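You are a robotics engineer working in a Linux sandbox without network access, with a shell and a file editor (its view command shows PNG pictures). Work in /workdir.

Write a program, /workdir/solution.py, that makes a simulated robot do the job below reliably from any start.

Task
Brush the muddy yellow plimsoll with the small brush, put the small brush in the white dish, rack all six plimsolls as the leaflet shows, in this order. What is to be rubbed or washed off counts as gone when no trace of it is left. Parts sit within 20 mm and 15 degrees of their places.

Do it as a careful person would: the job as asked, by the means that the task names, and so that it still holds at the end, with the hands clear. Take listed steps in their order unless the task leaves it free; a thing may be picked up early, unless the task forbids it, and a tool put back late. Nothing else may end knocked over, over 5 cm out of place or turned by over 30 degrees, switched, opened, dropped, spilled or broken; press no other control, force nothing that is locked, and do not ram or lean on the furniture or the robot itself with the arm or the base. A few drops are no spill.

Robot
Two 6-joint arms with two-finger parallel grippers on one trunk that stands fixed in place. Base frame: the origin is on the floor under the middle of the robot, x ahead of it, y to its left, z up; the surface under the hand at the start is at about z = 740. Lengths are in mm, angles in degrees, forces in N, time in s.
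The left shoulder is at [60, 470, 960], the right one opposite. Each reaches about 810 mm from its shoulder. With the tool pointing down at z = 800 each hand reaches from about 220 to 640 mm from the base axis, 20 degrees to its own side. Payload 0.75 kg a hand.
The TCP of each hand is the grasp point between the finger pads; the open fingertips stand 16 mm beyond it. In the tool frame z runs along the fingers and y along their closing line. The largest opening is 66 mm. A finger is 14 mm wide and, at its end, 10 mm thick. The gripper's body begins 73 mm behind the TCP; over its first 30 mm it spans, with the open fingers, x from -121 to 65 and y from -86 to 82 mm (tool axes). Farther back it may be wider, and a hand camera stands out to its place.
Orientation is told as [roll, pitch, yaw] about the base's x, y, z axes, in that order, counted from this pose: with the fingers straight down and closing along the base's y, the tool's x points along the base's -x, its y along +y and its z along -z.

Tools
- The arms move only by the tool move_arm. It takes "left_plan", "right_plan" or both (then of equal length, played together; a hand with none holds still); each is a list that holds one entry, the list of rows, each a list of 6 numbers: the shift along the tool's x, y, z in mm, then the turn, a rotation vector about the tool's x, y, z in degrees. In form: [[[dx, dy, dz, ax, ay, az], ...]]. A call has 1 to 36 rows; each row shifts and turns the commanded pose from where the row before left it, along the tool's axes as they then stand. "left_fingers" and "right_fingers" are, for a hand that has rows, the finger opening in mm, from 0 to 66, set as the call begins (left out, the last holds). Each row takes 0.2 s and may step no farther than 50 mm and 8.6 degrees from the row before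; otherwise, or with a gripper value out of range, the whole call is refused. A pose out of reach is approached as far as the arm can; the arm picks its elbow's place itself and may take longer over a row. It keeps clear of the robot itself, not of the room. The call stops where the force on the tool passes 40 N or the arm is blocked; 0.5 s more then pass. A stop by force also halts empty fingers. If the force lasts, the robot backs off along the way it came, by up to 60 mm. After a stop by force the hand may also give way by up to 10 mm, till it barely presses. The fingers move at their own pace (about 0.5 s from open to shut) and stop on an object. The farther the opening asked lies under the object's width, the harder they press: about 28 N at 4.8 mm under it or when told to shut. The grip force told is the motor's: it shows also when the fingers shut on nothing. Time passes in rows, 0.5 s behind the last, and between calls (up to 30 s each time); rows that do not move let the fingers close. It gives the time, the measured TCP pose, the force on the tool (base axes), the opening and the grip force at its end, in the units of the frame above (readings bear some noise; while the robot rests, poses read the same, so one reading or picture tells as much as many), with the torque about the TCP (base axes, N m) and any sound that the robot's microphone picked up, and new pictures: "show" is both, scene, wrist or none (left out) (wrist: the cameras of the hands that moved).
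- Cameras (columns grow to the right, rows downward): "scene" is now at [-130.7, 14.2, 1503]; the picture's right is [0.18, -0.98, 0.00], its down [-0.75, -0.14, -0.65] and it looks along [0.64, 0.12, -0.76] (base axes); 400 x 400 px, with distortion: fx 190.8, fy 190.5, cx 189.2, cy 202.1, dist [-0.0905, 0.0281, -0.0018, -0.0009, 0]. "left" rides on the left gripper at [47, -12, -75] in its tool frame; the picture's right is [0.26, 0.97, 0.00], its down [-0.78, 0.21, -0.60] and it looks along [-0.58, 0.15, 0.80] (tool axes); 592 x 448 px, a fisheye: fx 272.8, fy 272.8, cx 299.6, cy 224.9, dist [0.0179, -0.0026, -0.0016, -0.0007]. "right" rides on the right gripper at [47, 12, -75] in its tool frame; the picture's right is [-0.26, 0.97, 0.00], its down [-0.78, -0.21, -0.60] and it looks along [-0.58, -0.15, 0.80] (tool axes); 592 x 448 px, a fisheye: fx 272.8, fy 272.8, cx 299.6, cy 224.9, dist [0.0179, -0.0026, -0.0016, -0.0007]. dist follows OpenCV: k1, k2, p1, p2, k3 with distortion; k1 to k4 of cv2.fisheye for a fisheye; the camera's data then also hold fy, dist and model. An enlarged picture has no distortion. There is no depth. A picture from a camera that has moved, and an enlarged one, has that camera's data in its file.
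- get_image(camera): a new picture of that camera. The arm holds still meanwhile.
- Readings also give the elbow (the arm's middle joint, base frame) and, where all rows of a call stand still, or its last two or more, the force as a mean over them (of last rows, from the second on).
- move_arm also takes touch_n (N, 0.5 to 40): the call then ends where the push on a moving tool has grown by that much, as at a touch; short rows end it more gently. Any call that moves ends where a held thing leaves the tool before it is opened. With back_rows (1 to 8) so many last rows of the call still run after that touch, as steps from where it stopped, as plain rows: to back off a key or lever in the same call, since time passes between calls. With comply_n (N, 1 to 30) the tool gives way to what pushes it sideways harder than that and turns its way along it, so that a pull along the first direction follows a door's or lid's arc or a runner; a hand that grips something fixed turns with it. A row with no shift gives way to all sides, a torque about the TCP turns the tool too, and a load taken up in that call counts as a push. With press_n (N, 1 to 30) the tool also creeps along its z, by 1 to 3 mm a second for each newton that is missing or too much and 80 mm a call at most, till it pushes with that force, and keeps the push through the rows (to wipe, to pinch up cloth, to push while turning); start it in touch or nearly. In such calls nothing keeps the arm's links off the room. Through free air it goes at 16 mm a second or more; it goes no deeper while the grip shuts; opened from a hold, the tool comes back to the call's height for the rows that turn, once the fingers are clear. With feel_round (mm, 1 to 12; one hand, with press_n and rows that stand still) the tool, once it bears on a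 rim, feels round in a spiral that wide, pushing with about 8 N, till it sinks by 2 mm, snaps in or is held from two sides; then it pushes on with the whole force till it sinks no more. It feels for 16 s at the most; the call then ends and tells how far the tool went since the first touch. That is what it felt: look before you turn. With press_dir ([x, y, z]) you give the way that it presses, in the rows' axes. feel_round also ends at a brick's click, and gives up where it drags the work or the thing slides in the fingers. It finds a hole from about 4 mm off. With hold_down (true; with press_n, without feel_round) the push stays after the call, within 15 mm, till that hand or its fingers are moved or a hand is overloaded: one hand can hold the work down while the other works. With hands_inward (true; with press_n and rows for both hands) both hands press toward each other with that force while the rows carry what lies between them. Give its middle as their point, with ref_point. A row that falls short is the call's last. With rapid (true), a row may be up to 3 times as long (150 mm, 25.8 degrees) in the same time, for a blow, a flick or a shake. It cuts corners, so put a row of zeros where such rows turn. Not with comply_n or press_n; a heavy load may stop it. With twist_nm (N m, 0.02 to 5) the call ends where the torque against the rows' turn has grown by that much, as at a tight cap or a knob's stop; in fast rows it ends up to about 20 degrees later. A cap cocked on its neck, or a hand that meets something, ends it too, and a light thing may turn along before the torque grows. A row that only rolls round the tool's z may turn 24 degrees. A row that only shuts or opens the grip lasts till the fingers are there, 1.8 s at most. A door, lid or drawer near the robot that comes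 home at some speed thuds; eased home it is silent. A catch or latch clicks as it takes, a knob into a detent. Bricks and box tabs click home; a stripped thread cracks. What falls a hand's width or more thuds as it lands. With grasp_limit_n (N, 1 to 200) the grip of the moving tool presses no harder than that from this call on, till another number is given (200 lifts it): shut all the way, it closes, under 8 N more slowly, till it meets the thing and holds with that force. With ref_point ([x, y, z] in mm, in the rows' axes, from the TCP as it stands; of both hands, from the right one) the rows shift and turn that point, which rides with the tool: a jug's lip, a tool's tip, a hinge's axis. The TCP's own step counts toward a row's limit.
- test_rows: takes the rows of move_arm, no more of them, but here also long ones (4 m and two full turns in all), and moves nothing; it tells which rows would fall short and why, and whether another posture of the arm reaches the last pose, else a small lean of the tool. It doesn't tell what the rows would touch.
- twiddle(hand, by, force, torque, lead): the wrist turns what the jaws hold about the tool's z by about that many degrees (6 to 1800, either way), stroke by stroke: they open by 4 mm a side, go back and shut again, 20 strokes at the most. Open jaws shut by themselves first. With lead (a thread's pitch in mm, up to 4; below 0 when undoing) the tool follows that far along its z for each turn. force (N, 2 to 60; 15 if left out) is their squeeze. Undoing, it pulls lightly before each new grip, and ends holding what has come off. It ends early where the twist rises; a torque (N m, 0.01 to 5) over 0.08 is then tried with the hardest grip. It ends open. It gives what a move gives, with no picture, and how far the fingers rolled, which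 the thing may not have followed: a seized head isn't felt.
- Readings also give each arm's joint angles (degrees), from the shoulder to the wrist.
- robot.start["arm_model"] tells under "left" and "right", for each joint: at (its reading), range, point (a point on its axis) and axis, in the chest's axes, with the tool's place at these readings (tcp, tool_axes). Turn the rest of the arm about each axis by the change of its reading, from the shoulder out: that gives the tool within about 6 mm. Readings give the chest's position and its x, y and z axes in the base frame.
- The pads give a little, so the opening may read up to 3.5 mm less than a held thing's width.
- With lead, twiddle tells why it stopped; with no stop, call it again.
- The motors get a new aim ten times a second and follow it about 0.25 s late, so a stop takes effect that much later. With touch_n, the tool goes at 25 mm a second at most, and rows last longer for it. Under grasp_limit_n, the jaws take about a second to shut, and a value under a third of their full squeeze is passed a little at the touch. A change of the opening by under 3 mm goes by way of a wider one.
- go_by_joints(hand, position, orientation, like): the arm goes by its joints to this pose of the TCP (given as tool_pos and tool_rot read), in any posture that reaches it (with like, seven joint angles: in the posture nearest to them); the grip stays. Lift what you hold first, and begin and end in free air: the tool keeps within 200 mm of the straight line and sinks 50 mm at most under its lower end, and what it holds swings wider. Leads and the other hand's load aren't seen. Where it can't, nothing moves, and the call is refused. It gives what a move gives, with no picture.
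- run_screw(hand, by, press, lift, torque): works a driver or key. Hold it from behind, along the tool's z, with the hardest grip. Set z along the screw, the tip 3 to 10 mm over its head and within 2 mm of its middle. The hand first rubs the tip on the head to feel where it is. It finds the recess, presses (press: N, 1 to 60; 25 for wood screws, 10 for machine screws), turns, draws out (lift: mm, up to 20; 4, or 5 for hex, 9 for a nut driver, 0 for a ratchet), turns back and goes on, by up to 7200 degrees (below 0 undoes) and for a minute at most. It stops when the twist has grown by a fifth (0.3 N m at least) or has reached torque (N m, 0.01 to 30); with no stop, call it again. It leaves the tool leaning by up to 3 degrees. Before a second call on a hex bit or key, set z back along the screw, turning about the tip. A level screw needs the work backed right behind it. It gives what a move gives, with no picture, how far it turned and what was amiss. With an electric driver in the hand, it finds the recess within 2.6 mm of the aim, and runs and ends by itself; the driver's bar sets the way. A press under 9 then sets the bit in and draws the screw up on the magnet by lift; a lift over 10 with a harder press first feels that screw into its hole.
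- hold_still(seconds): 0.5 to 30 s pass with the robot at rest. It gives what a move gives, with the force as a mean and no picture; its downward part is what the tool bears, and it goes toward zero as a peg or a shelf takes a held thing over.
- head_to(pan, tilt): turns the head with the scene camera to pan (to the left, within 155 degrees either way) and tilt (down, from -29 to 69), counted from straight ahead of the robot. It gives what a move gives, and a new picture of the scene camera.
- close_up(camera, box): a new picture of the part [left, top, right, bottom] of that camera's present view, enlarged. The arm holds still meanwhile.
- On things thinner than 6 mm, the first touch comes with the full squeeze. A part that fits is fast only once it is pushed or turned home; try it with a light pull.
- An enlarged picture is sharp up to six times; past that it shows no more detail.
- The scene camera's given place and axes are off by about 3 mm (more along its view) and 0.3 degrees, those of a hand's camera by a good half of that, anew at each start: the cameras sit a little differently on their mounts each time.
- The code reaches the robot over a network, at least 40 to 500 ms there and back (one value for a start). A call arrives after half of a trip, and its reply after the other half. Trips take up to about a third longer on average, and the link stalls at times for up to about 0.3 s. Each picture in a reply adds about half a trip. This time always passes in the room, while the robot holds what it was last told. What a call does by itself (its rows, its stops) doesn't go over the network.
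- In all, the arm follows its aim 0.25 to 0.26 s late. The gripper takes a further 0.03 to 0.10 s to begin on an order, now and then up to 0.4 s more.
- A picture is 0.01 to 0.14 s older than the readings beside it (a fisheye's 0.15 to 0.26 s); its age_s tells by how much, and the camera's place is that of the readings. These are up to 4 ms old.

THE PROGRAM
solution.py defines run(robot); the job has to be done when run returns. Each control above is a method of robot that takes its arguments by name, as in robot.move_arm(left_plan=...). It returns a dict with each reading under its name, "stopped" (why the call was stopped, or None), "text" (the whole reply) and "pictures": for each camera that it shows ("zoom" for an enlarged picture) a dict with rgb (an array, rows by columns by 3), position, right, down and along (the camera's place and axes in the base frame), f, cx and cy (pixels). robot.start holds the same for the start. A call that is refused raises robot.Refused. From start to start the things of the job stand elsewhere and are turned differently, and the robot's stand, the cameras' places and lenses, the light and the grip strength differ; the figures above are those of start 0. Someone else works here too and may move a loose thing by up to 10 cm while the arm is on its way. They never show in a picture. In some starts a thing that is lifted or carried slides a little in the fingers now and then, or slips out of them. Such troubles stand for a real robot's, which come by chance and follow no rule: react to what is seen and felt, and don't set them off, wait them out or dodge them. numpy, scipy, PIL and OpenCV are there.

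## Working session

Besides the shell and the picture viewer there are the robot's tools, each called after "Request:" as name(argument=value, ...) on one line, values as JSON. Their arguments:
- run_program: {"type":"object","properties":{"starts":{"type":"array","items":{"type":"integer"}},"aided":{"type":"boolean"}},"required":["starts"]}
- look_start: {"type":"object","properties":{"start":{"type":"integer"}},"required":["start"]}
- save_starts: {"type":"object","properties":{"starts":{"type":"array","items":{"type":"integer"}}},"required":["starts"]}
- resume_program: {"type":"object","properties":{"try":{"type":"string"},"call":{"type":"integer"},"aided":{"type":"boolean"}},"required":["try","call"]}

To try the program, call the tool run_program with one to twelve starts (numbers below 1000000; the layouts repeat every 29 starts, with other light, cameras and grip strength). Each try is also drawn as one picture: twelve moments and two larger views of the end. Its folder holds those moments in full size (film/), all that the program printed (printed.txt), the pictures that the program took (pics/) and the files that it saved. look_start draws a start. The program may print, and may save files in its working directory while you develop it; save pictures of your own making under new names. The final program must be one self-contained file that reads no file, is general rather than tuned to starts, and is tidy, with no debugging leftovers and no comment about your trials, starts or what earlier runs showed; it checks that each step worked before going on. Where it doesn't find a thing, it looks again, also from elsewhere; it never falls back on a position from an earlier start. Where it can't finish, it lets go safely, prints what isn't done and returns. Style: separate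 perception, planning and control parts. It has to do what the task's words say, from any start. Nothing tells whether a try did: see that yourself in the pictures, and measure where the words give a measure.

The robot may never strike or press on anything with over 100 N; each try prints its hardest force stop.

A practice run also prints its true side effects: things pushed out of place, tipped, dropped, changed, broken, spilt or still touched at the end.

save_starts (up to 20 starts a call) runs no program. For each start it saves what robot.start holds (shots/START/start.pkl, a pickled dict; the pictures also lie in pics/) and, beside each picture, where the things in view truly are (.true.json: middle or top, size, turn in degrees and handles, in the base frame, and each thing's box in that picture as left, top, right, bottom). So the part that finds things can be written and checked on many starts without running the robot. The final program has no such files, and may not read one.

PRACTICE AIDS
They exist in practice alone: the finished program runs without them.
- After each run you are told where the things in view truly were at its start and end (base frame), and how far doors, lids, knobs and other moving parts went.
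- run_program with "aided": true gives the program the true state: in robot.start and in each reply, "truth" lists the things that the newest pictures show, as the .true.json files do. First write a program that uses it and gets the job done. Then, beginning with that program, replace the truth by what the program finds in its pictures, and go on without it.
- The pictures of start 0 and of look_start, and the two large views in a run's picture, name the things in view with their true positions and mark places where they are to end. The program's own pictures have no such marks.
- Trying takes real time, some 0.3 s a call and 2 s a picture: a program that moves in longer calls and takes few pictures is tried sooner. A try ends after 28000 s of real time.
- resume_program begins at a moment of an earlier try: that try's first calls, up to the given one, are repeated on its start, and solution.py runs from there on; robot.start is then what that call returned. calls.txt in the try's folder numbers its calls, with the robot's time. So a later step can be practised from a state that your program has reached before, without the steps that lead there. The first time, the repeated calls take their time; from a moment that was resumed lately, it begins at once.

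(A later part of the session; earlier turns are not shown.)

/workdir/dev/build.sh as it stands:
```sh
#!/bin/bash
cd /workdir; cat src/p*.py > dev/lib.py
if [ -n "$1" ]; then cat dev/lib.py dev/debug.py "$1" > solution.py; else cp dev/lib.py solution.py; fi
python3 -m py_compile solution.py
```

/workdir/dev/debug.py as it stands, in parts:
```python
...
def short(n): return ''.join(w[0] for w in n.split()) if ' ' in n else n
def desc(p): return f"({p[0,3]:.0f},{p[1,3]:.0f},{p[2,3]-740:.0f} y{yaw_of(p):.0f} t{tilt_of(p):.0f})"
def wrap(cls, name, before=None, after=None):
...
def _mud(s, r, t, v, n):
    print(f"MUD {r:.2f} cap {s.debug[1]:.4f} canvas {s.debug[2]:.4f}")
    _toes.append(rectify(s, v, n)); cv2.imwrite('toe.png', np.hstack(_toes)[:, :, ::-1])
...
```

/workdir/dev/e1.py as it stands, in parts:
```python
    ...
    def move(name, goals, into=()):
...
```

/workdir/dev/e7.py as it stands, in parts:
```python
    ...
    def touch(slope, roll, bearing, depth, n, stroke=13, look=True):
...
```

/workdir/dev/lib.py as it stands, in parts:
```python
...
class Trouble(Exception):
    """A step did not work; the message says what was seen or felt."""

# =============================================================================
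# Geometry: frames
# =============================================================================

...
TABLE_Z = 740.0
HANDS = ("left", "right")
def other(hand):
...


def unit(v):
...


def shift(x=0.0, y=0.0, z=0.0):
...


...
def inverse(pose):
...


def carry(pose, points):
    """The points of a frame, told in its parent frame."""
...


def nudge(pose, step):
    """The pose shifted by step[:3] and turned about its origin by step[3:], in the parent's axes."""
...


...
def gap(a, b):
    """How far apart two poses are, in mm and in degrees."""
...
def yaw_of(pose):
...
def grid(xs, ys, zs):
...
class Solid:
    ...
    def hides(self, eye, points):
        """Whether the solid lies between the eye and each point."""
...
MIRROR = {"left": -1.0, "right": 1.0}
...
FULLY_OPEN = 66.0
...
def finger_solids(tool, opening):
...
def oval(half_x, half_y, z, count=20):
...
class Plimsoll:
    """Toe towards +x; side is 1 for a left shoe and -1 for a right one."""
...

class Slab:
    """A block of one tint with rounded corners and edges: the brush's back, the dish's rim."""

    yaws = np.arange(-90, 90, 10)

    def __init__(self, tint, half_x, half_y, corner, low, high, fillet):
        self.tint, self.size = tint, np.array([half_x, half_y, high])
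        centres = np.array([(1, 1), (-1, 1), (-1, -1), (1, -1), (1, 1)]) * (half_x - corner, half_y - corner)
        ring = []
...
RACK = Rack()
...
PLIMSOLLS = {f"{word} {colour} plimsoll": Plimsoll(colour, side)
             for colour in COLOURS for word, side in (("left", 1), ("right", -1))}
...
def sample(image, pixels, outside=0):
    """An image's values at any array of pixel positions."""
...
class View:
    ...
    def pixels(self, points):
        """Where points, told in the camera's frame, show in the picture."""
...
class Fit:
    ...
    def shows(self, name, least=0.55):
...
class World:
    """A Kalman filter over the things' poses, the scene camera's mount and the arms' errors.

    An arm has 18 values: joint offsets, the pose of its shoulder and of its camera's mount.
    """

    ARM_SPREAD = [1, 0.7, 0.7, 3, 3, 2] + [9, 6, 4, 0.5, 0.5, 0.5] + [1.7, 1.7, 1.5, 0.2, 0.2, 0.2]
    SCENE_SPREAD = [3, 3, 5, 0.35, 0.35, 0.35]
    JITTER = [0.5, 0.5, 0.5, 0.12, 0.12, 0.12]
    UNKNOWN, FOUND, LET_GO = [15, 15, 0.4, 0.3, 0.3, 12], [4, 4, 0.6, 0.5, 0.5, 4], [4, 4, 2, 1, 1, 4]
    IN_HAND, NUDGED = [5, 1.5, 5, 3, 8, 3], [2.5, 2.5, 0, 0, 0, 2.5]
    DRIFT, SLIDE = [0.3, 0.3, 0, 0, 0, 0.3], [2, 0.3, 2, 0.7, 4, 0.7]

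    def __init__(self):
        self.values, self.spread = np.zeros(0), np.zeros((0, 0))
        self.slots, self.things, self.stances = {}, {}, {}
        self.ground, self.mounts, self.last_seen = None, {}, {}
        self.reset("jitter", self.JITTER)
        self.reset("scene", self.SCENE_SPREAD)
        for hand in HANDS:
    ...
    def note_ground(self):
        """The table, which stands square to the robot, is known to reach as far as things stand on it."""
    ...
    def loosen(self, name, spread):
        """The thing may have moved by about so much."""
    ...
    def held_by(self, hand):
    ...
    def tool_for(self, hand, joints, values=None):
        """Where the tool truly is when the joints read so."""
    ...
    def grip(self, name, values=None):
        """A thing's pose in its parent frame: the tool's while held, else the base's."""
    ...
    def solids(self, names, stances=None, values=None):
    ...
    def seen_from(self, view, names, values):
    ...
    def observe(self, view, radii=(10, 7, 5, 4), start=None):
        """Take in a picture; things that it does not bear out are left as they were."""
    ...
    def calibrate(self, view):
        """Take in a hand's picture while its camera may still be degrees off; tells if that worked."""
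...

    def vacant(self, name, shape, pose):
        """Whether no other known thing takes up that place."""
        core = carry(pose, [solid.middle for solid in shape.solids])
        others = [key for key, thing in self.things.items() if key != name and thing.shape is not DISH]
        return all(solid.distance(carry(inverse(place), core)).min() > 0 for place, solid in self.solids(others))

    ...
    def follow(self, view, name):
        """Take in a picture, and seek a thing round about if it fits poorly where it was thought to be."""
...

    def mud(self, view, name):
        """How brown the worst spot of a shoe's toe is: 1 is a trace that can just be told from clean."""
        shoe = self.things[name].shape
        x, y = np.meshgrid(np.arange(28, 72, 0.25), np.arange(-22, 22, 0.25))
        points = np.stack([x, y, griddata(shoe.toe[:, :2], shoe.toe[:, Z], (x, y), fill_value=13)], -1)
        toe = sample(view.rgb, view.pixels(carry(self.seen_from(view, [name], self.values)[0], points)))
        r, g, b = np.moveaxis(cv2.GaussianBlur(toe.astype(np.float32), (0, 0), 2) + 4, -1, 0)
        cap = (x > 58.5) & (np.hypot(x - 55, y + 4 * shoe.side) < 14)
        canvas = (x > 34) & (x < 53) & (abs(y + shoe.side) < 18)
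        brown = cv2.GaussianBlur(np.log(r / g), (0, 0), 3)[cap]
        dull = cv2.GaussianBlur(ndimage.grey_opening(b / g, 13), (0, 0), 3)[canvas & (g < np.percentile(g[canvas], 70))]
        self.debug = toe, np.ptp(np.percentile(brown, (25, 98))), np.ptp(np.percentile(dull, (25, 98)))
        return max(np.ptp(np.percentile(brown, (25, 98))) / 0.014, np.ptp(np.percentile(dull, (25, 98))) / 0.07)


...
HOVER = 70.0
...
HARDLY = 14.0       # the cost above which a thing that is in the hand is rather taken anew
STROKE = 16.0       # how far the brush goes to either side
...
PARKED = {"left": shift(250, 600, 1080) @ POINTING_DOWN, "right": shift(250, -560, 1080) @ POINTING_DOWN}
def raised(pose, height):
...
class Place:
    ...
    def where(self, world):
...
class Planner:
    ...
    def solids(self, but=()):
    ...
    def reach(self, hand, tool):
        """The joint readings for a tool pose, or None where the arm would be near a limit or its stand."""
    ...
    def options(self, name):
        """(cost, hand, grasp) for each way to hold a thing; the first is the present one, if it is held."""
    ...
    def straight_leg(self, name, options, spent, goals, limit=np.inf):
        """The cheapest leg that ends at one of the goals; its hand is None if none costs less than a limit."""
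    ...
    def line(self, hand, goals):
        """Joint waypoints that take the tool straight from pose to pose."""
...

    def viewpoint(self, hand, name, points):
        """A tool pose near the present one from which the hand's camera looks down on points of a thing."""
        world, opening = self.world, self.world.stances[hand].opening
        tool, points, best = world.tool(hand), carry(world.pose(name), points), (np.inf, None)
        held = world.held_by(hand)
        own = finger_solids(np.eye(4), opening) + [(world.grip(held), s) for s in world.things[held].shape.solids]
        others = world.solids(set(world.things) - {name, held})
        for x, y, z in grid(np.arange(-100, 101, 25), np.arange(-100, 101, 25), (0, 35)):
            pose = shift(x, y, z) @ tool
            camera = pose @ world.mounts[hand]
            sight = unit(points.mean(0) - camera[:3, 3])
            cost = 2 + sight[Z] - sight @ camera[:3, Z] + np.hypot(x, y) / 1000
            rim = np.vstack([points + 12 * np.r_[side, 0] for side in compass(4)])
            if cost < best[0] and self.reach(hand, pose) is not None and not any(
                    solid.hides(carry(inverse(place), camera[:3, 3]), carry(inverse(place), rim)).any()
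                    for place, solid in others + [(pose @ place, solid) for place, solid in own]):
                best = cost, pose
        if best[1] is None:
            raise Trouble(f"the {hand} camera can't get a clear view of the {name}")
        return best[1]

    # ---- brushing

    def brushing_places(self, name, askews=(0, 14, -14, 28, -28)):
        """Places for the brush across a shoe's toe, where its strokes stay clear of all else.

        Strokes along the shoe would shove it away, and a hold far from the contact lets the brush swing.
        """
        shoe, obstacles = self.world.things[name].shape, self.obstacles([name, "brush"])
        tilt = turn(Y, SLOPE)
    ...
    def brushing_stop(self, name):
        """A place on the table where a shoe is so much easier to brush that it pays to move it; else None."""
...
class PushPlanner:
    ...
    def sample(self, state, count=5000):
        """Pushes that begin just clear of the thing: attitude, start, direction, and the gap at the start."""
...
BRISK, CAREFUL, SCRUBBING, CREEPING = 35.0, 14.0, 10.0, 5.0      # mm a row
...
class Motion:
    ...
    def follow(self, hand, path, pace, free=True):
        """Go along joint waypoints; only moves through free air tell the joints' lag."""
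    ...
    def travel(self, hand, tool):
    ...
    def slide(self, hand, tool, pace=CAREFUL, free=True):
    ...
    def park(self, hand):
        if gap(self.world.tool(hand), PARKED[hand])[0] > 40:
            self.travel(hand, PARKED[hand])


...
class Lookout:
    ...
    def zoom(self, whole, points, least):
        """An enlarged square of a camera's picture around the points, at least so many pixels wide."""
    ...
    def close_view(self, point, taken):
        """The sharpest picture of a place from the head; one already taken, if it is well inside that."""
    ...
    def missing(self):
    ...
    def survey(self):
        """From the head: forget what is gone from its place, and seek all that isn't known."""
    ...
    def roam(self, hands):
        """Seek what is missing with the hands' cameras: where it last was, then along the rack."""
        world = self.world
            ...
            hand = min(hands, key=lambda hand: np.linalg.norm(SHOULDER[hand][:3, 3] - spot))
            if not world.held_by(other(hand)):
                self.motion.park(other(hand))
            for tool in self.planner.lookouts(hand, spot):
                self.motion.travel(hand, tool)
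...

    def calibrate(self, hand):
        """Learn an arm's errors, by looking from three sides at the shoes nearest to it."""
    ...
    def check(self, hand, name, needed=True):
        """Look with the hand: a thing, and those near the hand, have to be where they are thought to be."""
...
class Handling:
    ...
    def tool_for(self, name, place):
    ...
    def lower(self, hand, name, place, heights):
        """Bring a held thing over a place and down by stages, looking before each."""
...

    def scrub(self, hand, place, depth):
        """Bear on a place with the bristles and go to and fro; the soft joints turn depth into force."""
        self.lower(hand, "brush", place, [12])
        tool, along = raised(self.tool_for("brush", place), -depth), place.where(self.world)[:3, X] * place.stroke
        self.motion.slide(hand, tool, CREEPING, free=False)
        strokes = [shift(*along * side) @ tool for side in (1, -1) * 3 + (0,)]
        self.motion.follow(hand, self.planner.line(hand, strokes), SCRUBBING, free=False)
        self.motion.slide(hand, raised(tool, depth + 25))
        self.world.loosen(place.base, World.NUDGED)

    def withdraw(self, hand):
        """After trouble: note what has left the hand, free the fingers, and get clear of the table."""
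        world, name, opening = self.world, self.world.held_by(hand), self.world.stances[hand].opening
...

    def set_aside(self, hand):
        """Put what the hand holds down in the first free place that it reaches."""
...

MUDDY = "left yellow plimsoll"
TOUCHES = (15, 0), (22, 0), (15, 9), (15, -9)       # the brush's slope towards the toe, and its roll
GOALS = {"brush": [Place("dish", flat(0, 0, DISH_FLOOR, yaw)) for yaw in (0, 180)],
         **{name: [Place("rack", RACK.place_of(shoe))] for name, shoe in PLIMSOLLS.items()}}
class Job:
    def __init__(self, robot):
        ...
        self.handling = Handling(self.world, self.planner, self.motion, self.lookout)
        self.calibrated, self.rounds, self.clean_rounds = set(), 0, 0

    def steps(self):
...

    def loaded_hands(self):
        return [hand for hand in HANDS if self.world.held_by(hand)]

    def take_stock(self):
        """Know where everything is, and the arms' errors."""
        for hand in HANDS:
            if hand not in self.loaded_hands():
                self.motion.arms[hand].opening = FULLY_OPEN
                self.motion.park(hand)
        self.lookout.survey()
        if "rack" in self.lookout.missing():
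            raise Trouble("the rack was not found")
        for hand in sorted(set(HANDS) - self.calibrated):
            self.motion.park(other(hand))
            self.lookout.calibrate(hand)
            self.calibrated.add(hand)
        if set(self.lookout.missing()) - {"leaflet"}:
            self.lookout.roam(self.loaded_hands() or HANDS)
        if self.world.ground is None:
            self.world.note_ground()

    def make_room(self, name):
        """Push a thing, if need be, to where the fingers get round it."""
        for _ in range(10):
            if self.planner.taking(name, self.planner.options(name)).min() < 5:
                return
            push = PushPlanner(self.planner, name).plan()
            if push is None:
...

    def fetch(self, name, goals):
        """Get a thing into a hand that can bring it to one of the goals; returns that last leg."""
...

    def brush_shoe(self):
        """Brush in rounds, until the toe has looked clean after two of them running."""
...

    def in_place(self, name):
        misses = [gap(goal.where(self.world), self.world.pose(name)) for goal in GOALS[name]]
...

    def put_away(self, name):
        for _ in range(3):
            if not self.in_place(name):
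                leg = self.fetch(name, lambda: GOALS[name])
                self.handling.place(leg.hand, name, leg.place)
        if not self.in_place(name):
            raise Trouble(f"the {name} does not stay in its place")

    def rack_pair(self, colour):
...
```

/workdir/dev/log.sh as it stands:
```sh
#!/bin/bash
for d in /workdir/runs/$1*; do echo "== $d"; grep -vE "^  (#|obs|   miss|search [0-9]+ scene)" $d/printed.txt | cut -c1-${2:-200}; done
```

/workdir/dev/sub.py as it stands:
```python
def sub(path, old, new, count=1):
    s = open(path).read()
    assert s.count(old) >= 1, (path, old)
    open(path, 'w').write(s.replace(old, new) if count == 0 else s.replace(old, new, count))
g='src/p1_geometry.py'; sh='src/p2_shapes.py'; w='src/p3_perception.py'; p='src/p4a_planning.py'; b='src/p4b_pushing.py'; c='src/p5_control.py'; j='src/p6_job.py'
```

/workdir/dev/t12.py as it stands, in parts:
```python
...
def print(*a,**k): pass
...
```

View /workdir/dev/m.png

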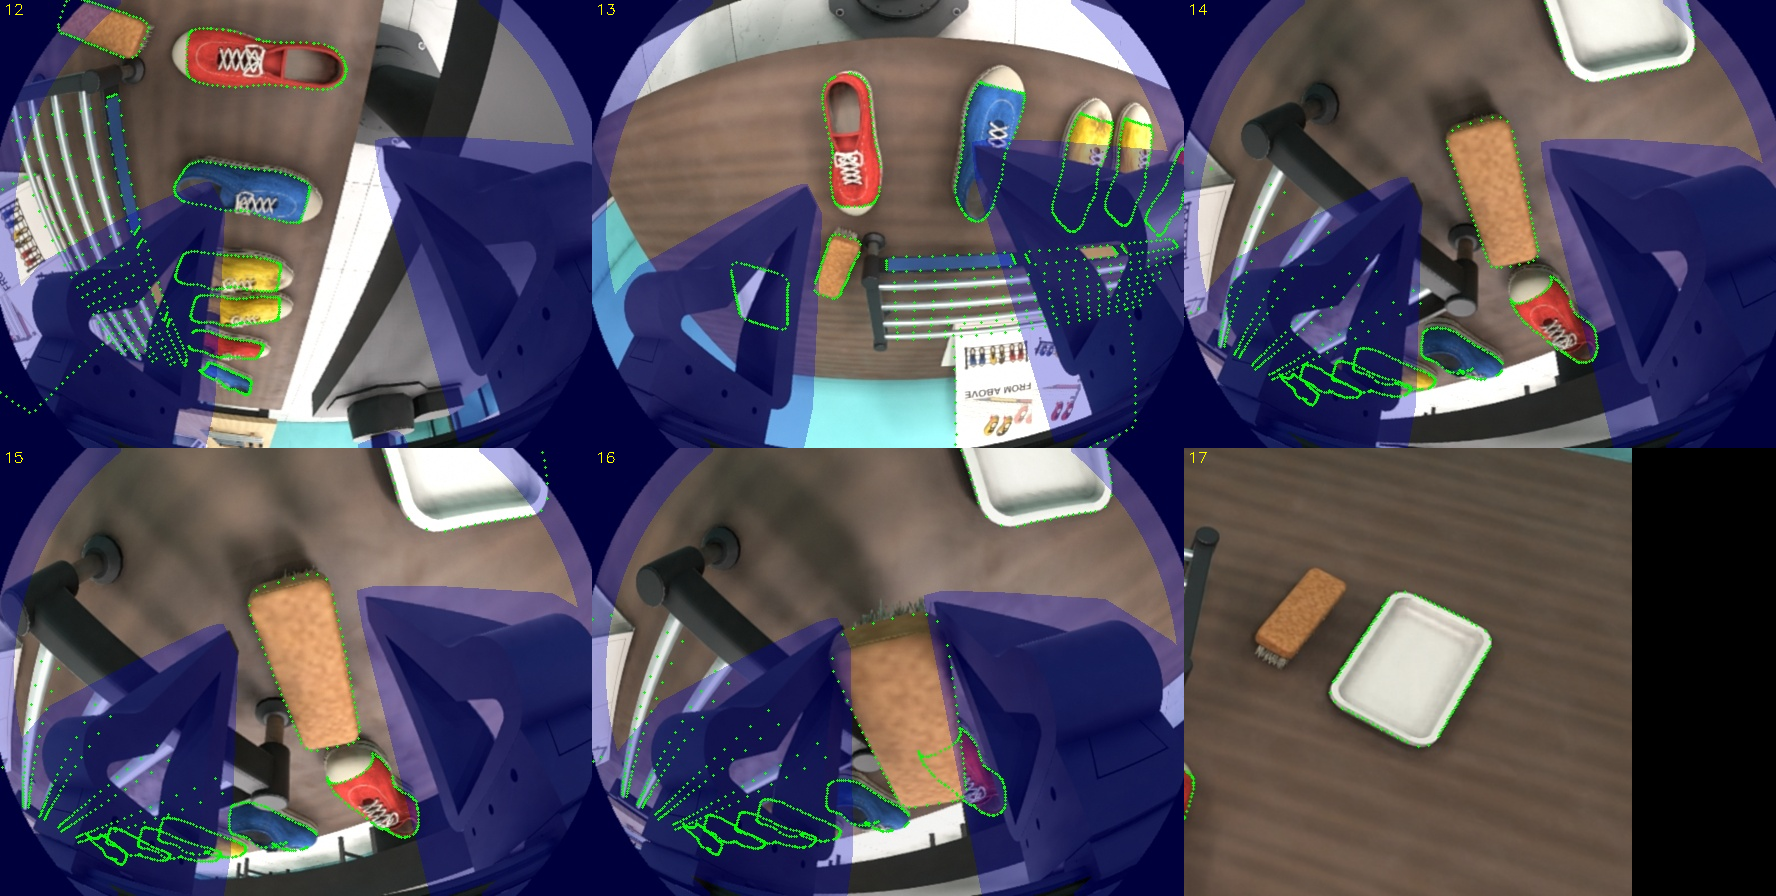

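```bash
cd /workdir; cat > /tmp/ed.py <<'E'
exec(open('dev/sub.py').read())
# ---- perception
s=open(w).read()
i=s.index('    def mud(self')
s=s[:i]+'''    def mud(self, view, name):
        """How brown the worst spot of a shoe's white toe cap is: 1 is a trace that can just be told from clean."""
        shoe = self.things[name].shape
        x, y = np.meshgrid(np.arange(52, 72, 0.25), np.arange(-22, 22, 0.25))
        points = np.stack([x, y, griddata(shoe.toe[:, :2], shoe.toe[:, Z], (x, y), fill_value=13)], -1)
        toe = sample(view.rgb, view.pixels(carry(self.seen_from(view, [name], self.values)[0], points)))
        r, g, _ = np.moveaxis(cv2.GaussianBlur(toe.astype(np.float32), (0, 0), 2) + 4, -1, 0)
        cap = (x > 58.5) & (np.hypot(x - 55, y + 4 * shoe.side) < 14)
        return np.ptp(np.percentile(cv2.GaussianBlur(np.log(r / g), (0, 0), 3)[cap], (25, 98))) / 0.014
'''
open(w,'w').write(s)
sub(w,'''        """Whether no other known thing takes up that place."""
        core = carry(pose, [solid.middle for solid in shape.solids])
''','''        """Whether a thing can rest there: not in mid-air, and not where another known thing is."""
        if pose[Z, 3] > TABLE_Z + RACK.TOP / 2 and not self.over_rack(pose):
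            return False
        core = carry(pose, [solid.middle for solid in shape.solids])
''')
sub(w,'''    def vacant(self''','''    def over_rack(self, pose):
        return "rack" in self.things and (
            abs((inverse(self.pose("rack")) @ pose)[:2, 3]) < (RACK.HALF_DEPTH + 10, RACK.HALF_WIDTH + 10)).all()

    def vacant(self''')
# ---- planning
s=open(p).read()
i=s.index('    def viewpoint');k=s.index('    # ---- brushing')
s=s[:i]+'''    def viewpoint(self, hand, name):
        """A tool pose near the present one from which the camera looks past the hand's load at a shoe's toe."""
        world, held = self.world, self.world.held_by(hand)
        tool, shoe, best = world.tool(hand), world.pose(name), (np.inf, None)
        toe, rest = carry(shoe, oval(30, 32, 25, 12) + (55, 0, 0)), carry(shoe, oval(62, 24, 30, 12) - (12, 0, 0))
        own = (finger_solids(np.eye(4), world.stances[hand].opening)
               + [(world.grip(held), solid) for solid in world.things[held].shape.solids])
        others = world.solids(set(world.things) - {name, held})
        for x, y, height in grid(np.arange(-120, 121, 20), np.arange(-120, 121, 20), (105, 135)):
            pose = shift(x, y, TABLE_Z + height - tool[Z, 3]) @ tool
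            camera = pose @ world.mounts[hand]
            sight = unit(toe.mean(0) - camera[:3, 3])
            cost = 2 + sight[Z] - sight @ camera[:3, Z] + np.hypot(x, y) / 1000
            if cost < best[0] and self.reach(hand, pose) is not None:
                points = np.vstack([toe, rest])
                hidden = unit(points - camera[:3, 3]) @ camera[:3, Z] < 0.66
                for place, solid in others + [(pose @ place, solid) for place, solid in own]:
                    hidden |= solid.hides(carry(inverse(place), camera[:3, 3]), carry(inverse(place), points))
                if not hidden[:len(toe)].any() and cost + hidden.mean() < best[0]:
                    best = cost + hidden.mean(), pose
        if best[1] is None:
            raise Trouble(f"the {hand} camera can't get a clear view of the {name}")
        return best[1]

    def out_of_the_way(self, hand):
        """Where a hand waits: parked if it is empty, else over its own end of the table with its load level."""
        if not self.world.held_by(hand):
            return PARKED[hand]
        tool, ends = self.world.tool(hand), self.world.ground.corners[:, Y]
        spot = np.array([310, np.clip(-400 * MIRROR[hand], ends.min() + 30, ends.max() - 30), TABLE_Z + 140])
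        for yaw in sorted(range(-180, 180, 30), key=abs):
            pose = nudge(tool, np.r_[spot - tool[:3, 3], 0, 0, yaw])
            if self.reach(hand, pose) is not None:
                return pose
        return tool

'''+s[k:]
s+='''

class Brushing:
    """Sets how hard to brush: as lightly as will do, since a hard stroke shoves the shoe along."""

    def __init__(self):
        self.depth, self.mud, self.touches, self.clean_looks = 3.5, None, 0, 0

    def note(self, mud, shoved):
        """Take in what a touch of the brush has done."""
        if shoved > 12:
            self.depth = max(self.depth - 1, 2)
        elif mud > 1 and self.mud - mud < 0.5:
            self.depth = min(self.depth + 1.5, 11)
        self.mud, self.touches = mud, self.touches + 1
        self.clean_looks = self.clean_looks + 1 if mud < 1 else 0

    def done(self):
        """Two more touches follow the first clean look, for traces too faint to be seen."""
        return self.clean_looks >= 3
'''
open(p,'w').write(s)
# ---- control
sub(c,'''        if gap(self.world.tool(hand), PARKED[hand])[0] > 40:
            self.travel(hand, PARKED[hand])
''','''        pose = self.planner.out_of_the_way(hand)
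        if gap(self.world.tool(hand), pose)[0] > 40:
            self.travel(hand, pose)
''')
sub(c,'''            if not world.held_by(other(hand)):
                self.motion.park(other(hand))
''','''            self.motion.park(other(hand))
''')
s=open(c).read()
i=s.index('    def mud(self');k=s.index('\n\n# ======',i)
s=s[:i]+'''    def muddy_shoe(self):
        """The yellow plimsoll whose toe is the browner, as seen from the head."""
        def mud(name):
            view = self.close_view(self.world.pose(name)[:3, 3], [])
            self.world.observe(view)
            return self.world.mud(view, name)

        return max((name for name, shoe in PLIMSOLLS.items() if shoe.colour == "yellow"), key=mud)

    def mud(self, hand, name):
        """Find where a shoe has got to, and how much mud the hand's camera sees on its toe."""
        world = self.world
        for _ in range(3):
            expected = world.pose(name)
            self.motion.travel(hand, self.planner.viewpoint(hand, name))
            whole = self.check(hand, name)
            close = self.zoom(whole, carry(world.pose(name), grid((5, 90), (-40, 40), [27])), 75)
            if world.observe(close).shows(name) and toe_shift(expected, world.pose(name)) < 10:
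                return world.mud(close, name)
        raise Trouble(f"the toe of the {name} can't be made out")
'''+s[k:]
sub_=s.index('    def scrub');k=s.index('    def withdraw')
s=s[:sub_]+'''    def scrub(self, hand, place, depth):
        """Bear on a place with the bristles and go to and fro; the soft joints turn depth into force."""
        self.motion.travel(hand, raised(self.tool_for("brush", place), 40))
        self.lower(hand, "brush", place, [12])
        tool, along = raised(self.tool_for("brush", place), -depth), place.where(self.world)[:3, X] * STROKE
        self.motion.slide(hand, tool, CREEPING, free=False)
        self.world.loosen(place.base, World.SHOVED)
        strokes = [shift(*along * side) @ tool for side in (1, -1) * 3 + (0,)]
        self.motion.follow(hand, self.planner.line(hand, strokes), SCRUBBING, free=False)
        self.motion.slide(hand, raised(tool, depth + 40))

'''+s[k:]
open(c,'w').write(s)
sub(w,'''    IN_HAND, NUDGED = [5, 1.5, 5, 3, 8, 3], [2.5, 2.5, 0, 0, 0, 2.5]
''','''    IN_HAND, NUDGED, SHOVED = [5, 1.5, 5, 3, 8, 3], [2.5, 2.5, 0, 0, 0, 2.5], [7, 7, 0, 0, 0, 6]
''')
sub(sh,'''class Slab:''','''def toe_shift(before, after):
    """How far a shoe's toe has moved between two of its poses."""
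    return np.linalg.norm(carry(after, Plimsoll.TOE_MIDDLE) - carry(before, Plimsoll.TOE_MIDDLE))


class Slab:''')
# ---- job
sub(j,'''MUDDY = "left yellow plimsoll"
TOUCHES = (15, 0), (22, 0), (15, 9), (15, -9)       # the brush's slope towards the toe, and its roll
''','')
sub(j,'''        self.calibrated, self.rounds, self.clean_rounds = set(), 0, 0
''','''        self.calibrated, self.muddy, self.brushing = set(), None, Brushing()
''')
s=open(j).read()
i=s.index('    def loaded_hands');k=s.index('    def make_room')
s=s[:i]+'''    def take_stock(self):
        """Know where everything is, and the arms' errors."""
        for hand in HANDS:
            if not self.world.held_by(hand):
                self.motion.arms[hand].opening = FULLY_OPEN
            self.motion.park(hand)
        self.lookout.survey()
        if "rack" in self.lookout.missing():
            raise Trouble("the rack was not found")
        for hand in sorted(set(HANDS) - self.calibrated):
            self.motion.park(other(hand))
            self.lookout.calibrate(hand)
            self.calibrated.add(hand)
        if set(self.lookout.missing()) - {"leaflet"}:
            self.empty_hands()
            self.lookout.roam(HANDS)
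        if self.world.ground is None:
            self.world.note_ground()

    def empty_hands(self):
        for hand in HANDS:
            self.handling.set_aside(hand)

'''+s[k:]
i=s.index('    def brush_shoe');k=s.index('    def in_place')
s=s[:i]+'''    def move(self, name, goals):
        leg = self.fetch(name, lambda: goals)
        self.handling.place(leg.hand, name, leg.place)

    def fetch_brush(self):
        """Get the brush into a hand that can brush with it, moving the shoe first if that is easier."""
        places = partial(self.planner.brushing_places, self.muddy)
        if self.world.things["brush"].hand:
            leg = self.planner.straight_leg("brush", self.planner.options("brush")[:1], 0, places(), HARDLY)
            if leg.hand:
                return leg
        self.empty_hands()
        self.make_room("brush")
        stop = self.planner.brushing_stop(self.muddy)
        if stop:
            self.move(self.muddy, [stop])
        return self.fetch("brush", places)

    def brush_shoe(self):
        """Brush the toe a few strokes at a time, and look at it after each touch."""
        brushing = self.brushing
        if self.muddy is None:
            for hand in HANDS:
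                self.motion.park(hand)
            self.muddy = self.lookout.muddy_shoe()
        while not brushing.done():
            if brushing.touches > 24:
                raise Trouble("mud still shows on the plimsoll")
            leg = self.fetch_brush()
            if brushing.mud is None:
                self.motion.travel(leg.hand, raised(self.handling.tool_for("brush", leg.place), HOVER))
                brushing.mud = self.lookout.mud(leg.hand, self.muddy)
            before = self.world.pose(self.muddy)
            self.handling.scrub(leg.hand, leg.place, brushing.depth)
            brushing.note(self.lookout.mud(leg.hand, self.muddy), toe_shift(before, self.world.pose(self.muddy)))

'''+s[k:]
open(j,'w').write(s)
sub(j,'''        for _ in range(3):
            if not self.in_place(name):
                leg = self.fetch(name, lambda: GOALS[name])
                self.handling.place(leg.hand, name, leg.place)
        if not self.in_place(name):
            raise Trouble(f"the {name} does not stay in its place")
''','''        if not self.in_place(name):
            self.move(name, GOALS[name])
        if not self.in_place(name):
            raise Trouble(f"the {name} has not stayed in its place")
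''')
sub('dev/debug.py','''print(f"MUD {r:.2f} cap {s.debug[1]:.4f} canvas {s.debug[2]:.4f}")''','''print(f"MUD {r:.2f} {short(n)} {v.camera} at {desc(s.pose(n))}")''')
open('dev/debug.py','a').write('''wrap(Planner, 'brushing_stop', after=lambda s, r, t, n: print("STOP", r and desc(r.where(s.world)), f'[{t:.0f}s]'))
wrap(Handling, 'scrub', before=lambda s, h, p, d: print(f"SCRUB {h} depth {d} bearing {yaw_of(p.pose):.0f} contact {p.contact} hold {inverse(s.world.grip('brush'))[0,3]:.0f}"))
''')
E
python /tmp/ed.py; ./dev/build.sh dev/e0.py; python -c "import ast;ast.parse(open('solution.py').read())"; python -m pyflakes dev/lib.py 2>&1 | head
```

```text
python3.13: No module named pyflakes
```

Request:
run_program(starts=[12,4], aided=true)

```text
start 12: the program ran to its end; ended at 1222 s after 406 calls; force stops 0; side effects: none; picture: runs/023_start12/film.png
truly, at the start (base frame, mm): small brush middle [550.0, -250.0, 756.0], turned -32.0 degrees; muddy yellow plimsoll middle [304.0, 24.0, 763.0], turned 179.0 degrees; dish top [535.0, -413.0, 744.0], turned -114.0 degrees; left red plimsoll middle [298.0, -265.0, 763.0], turned 1.0 degrees; right red plimsoll middle [300.0, 219.0, 763.0], turned -169.0 degrees; right yellow plimsoll middle [321.0, 119.0, 763.0], turned -169.0 degrees; left blue plimsoll middle [294.0, -85.0, 763.0], turned -169.0 degrees; right blue plimsoll middle [326.0, 424.0, 763.0], turned -24.0 degrees; white dish middle [535.0, -413.0, 748.0], turned -114.0 degrees; plimsoll leaflet middle [726.0, 122.0, 873.0], turned -85.0 degrees
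truly, at the end (base frame, mm): small brush middle [537.0, -414.0, 760.0], turned -23.0 degrees; muddy yellow plimsoll middle [484.0, 87.0, 825.0], turned 1.0 degrees; dish top [535.0, -413.0, 744.0], turned -114.0 degrees; left red plimsoll middle [480.0, 249.0, 825.0], turned -2.0 degrees; right red plimsoll middle [485.0, 177.0, 825.0], turned 0.0 degrees; right yellow plimsoll middle [485.0, 13.0, 825.0], turned 0.0 degrees; left blue plimsoll middle [282.0, -3.0, 763.0], turned -111.0 degrees; right blue plimsoll middle [354.0, 356.0, 761.0], turned 167.0 degrees
ght blue plimsoll can't be lifted from where it is
  #396 t1194 right rows 23 pos [297.4, 38.7, 830.8] F [2.8, 5.3, 1.2] w 39.1 g 31.9 
     miss [-1.  -2.3 -3.5] q [66. 50. 54. -2. 75. -6.] run [ 17.8   7.1   1.2   0.4  -8.2 128.2] lag [ 0.02  0.4  -1.3   1.06  0.81 -0.1 ]
  #397 t1195 right rows 1 pos [297.3, 38.6, 830.6] F [1.9, 5.5, 0.8] w 39.1 g 33.0 
  obs 148 right rack:69/77 lrp:39/47 rrp:21/34 lbp:0/30 rbp:26/45 grip [ 1.2  0.5 -0.2 -1.  -0.9 -1.6]
NEAR obs148 rbp least 0.71 False (273,-4,66 y-115 t1) [1.2s]
  #398 t1200 right rows 7 pos [297.0, 41.9, 798.2] F [0.9, 2.2, 2.4] w 39.1 g 32.9 
     miss [ 0.6 -0.8  2.9] q [66. 52. 57. -3. 68. -8.] run [ 0.5  2.5  2.2 -0.8 -5.9 -1.6] lag [ 0.04  0.85 -1.15  0.73  0.73 -0.47]
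  #399 t1200 right rows 1 pos [296.8, 41.9, 797.9] F [0.1, -2.2, 2.0] w 39.1 g 32.5 
  obs 149 right rack:56/66 lrp:23/27 rrp:15/29 rbp:27/45 grip [ 1.2  0.5 -0.2 -1.  -1.  -1.7]
NEAR obs149 rbp least 0.73 False (276,-1,32 y-113 t0) [1.1s]
  #400 t1204 right rows 6 pos [297.0, 43.9, 776.9] F [-1.1, -4.3, 2.5] w 39.1 g 33.4 
     miss [0.9 1.4 4.6] q [66. 54. 57. -3. 66. -8.] run [-0.   2.6 -0.   0.3 -2.5 -0.2] lag [-0.11  0.65 -1.08  1.38  0.35 -0.55]
  #401 t1206 right rows 5 pos [297.0, 44.1, 776.6] F [-0.7, -1.7, 2.3] w 39.1 g 33.0 
     miss [0.9 1.6 4.3] q [66. 54. 57. -3. 66. -8.] run [-0.1  0.4  0.1  0.5 -0.1 -0.2] lag [-0.24  0.67 -1.04  1.37  0.44 -0.45]
  #402 t1208 right rows 7 pos [296.5, 44.1, 768.6] F [-1.8, -4.8, 2.0] w 39.1 g 32.9 
     miss [0.5 1.6 4.3] q [66. 55. 57. -3. 65. -8.] run [-0.1  1.2  0.1  0.5 -0.8 -0.1] lag [-0.28  0.6  -0.85  0.95  0.25 -0.08]
  #403 t1210 right rows 4 pos [296.7, 44.4, 768.3] F [-0.4, 0.7, 2.3] w 51.0 g 0.1 
  #404 t1212 right rows 11 pos [296.2, 43.7, 838.4] F [2.0, 4.2, -4.3] w 51.0 g 0.0 
     miss [-0.9 -1.   0.1] q [66. 49. 55. -3. 73. -9.] run [ 0.  -5.7 -2.9  0.   8.6 -0.1] lag [-0.32 -1.04 -1.4   0.95  0.64  0.11]
  #405 t1213 right rows 1 pos [296.3, 43.9, 838.8] F [2.1, 4.8, -4.2] w 51.0 g 0.1 
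  obs 150 right rack:76/85 lrp:43/47 rrp:22/34 lbp:0/26 rbp:46/69
NEAR obs150 rbp least 0.80 False (279,-1,2 y-108 t0) [1.1s]
PLACED rbp [-0.   4.3  2.2 -0.  -0.2  4.3]
  #406 t1222 right rows 28 pos [257.0, -567.6, 1084.7] F [4.4, -2.6, 4.0] w 51.0 g 0.2 
     miss [3.  0.8 2.4] q [-26. -27. 111.  -0.  94. -31.] run [-91.3 -76.7  57.1   0.7  20.7 -20.5] lag [ 1.1  -0.45  0.08 -0.73  0.59  1.39]
Not done: rack the blue plimsolls; see that all is in its place
CPU 484.36497028599996

start 4: the program crashed; ended at 439 s after 137 calls; force stops 0; side effects: br brush is still touched; picture: runs/023_start4/film.png
truly, at the start (base frame, mm): small brush middle [484.0, -105.0, 756.0], turned -25.0 degrees; muddy yellow plimsoll middle [345.0, 183.0, 763.0], turned 177.0 degrees; dish top [570.0, -251.0, 744.0], turned -109.0 degrees; left red plimsoll middle [334.0, -66.0, 763.0], turned 0.0 degrees; right red plimsoll middle [364.0, 389.0, 763.0], turned 162.0 degrees; right yellow plimsoll middle [338.0, 263.0, 763.0], turned -178.0 degrees; left blue plimsoll middle [327.0, 63.0, 763.0], turned 172.0 degrees; right blue plimsoll middle [391.0, 551.0, 763.0], turned -37.0 degrees; plimsoll leaflet middle [748.0, 276.0, 873.0], turned -91.0 degrees
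truly, at the end (base frame, mm): small brush middle [488.0, 264.0, 869.0], turned -90.0 degrees; muddy yellow plimsoll middle [331.0, 151.0, 763.0], turned -1.0 degrees; dish top [570.0, -251.0, 744.0], turned -109.0 degrees; left red plimsoll middle [334.0, -66.0, 763.0], turned 0.0 degrees; right red plimsoll middle [364.0, 389.0, 763.0], turned 162.0 degrees; right yellow plimsoll middle [338.0, 263.0, 763.0], turned -178.0 degrees; left blue plimsoll middle [327.0, 63.0, 763.0], turned 172.0 degrees; right blue plimsoll middle [391.0, 551.0, 763.0], turned -37.0 degrees; plimsoll leaflet middle [748.0, 276.0, 873.0], turned -91.0 degrees
 [ 0.25 -0.33 -0.47 -0.1  -0.3   0.19]
  #133 t429 left rows 29 pos [391.7, 150.2, 791.4] F [-5.4, 4.3, 3.2] w 35.0 g 32.0 
     miss [1.9 1.8 0.4] q [ 31.  34. 102.  46.  47. -89.] run [ 1.9  1.  -2.1 -0.3 -0.1  2.4] lag [ 0.49 -0.46 -0.7  -0.46 -0.05  0.72]
  #134 t432 left rows 9 pos [390.5, 148.9, 835.5] F [0.8, -0.9, -6.2] w 35.0 g 33.1 
     miss [0.9 0.4 0.9] q [ 31.  28. 101.  42.  51. -84.] run [ 0.4 -5.7 -0.4 -3.9  4.   5.9] lag [ 0.25 -1.97 -0.62 -0.35 -0.09  0.5 ]
  #135 t436 left rows 10 pos [489.6, 249.1, 876.3] F [-8.3, 1.5, -0.6] w 35.0 g 33.4 
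     miss [-1.  -0.1 -1.4] q [ 14.  32.  84.  35.  70. -87.] run [-16.6   8.3 -17.2  -7.6  18.8  -7.9] lag [ 0.04 -0.33 -1.28 -0.37  0.46  0.5 ]
  #136 t437 left rows 1 pos [489.6, 249.1, 875.9] F [-8.1, 2.1, -0.2] w 35.0 g 33.1 
  obs 53 left rack:14/16 dish:46/46 lyp:71/81 ryp:24/28 lbp:25/29 brush:29/29 grip [-1.  -0.4 -0.2  0.3 -0.6 -0.8]
  obs 54 left lyp:29/36 lbp:13/14 grip [-0.9 -0.3 -0.2  0.2 -0.6 -0.8]
MUD 0.51 lyp left at (327,150,1 y-0 t1)
Traceback (most recent call last):
  File "solution.py", line 2155, in run
    _run(Spy(robot))
    ~~~~^^^^^^^^^^^^
  File "solution.py", line 2045, in run
    if not job.persist(step):
           ~~~~~~~~~~~^^^^^^
  File "solution.py", line 1906, in persist
    step()
    ~~~~^^
  File "solution.py", line 2009, in put_away
    self.move(name, GOALS[name])
    ~~~~~~~~~^^^^^^^^^^^^^^^^^^^
  File "solution.py", line 1968, in move
    leg = self.fetch(name, lambda: goals)
  File "solution.py", line 1956, in fetch
    leg = self.planner.next_leg(name, goals())
  File "solution.py", line 2132, in f
    if after: after(self, r, time.process_time() - t0, *a, **k)
              ~~~~~^^^^^^^^^^^^^^^^^^^^^^^^^^^^^^^^^^^^^^^^^^^^
  File "solution.py", line 2135, in <lambda>
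    wrap(Planner, 'next_leg', after=lambda s, l, t, n, g: print(f"LEG {short(n)} from {desc(s.world.pose(n))} {l.hand} cost {l.cost:.1f} final {l.final} to {desc(l.place.where(s.world))} grasp x {l.grasp[0,3]:.0f} axis {l.grasp[:3,2]} [{t:.0f}s]"))
                                                                                                                                                                  ^^^^^^^^^^^^^
AttributeError: 'NoneType' object has no attribute 'where'
```

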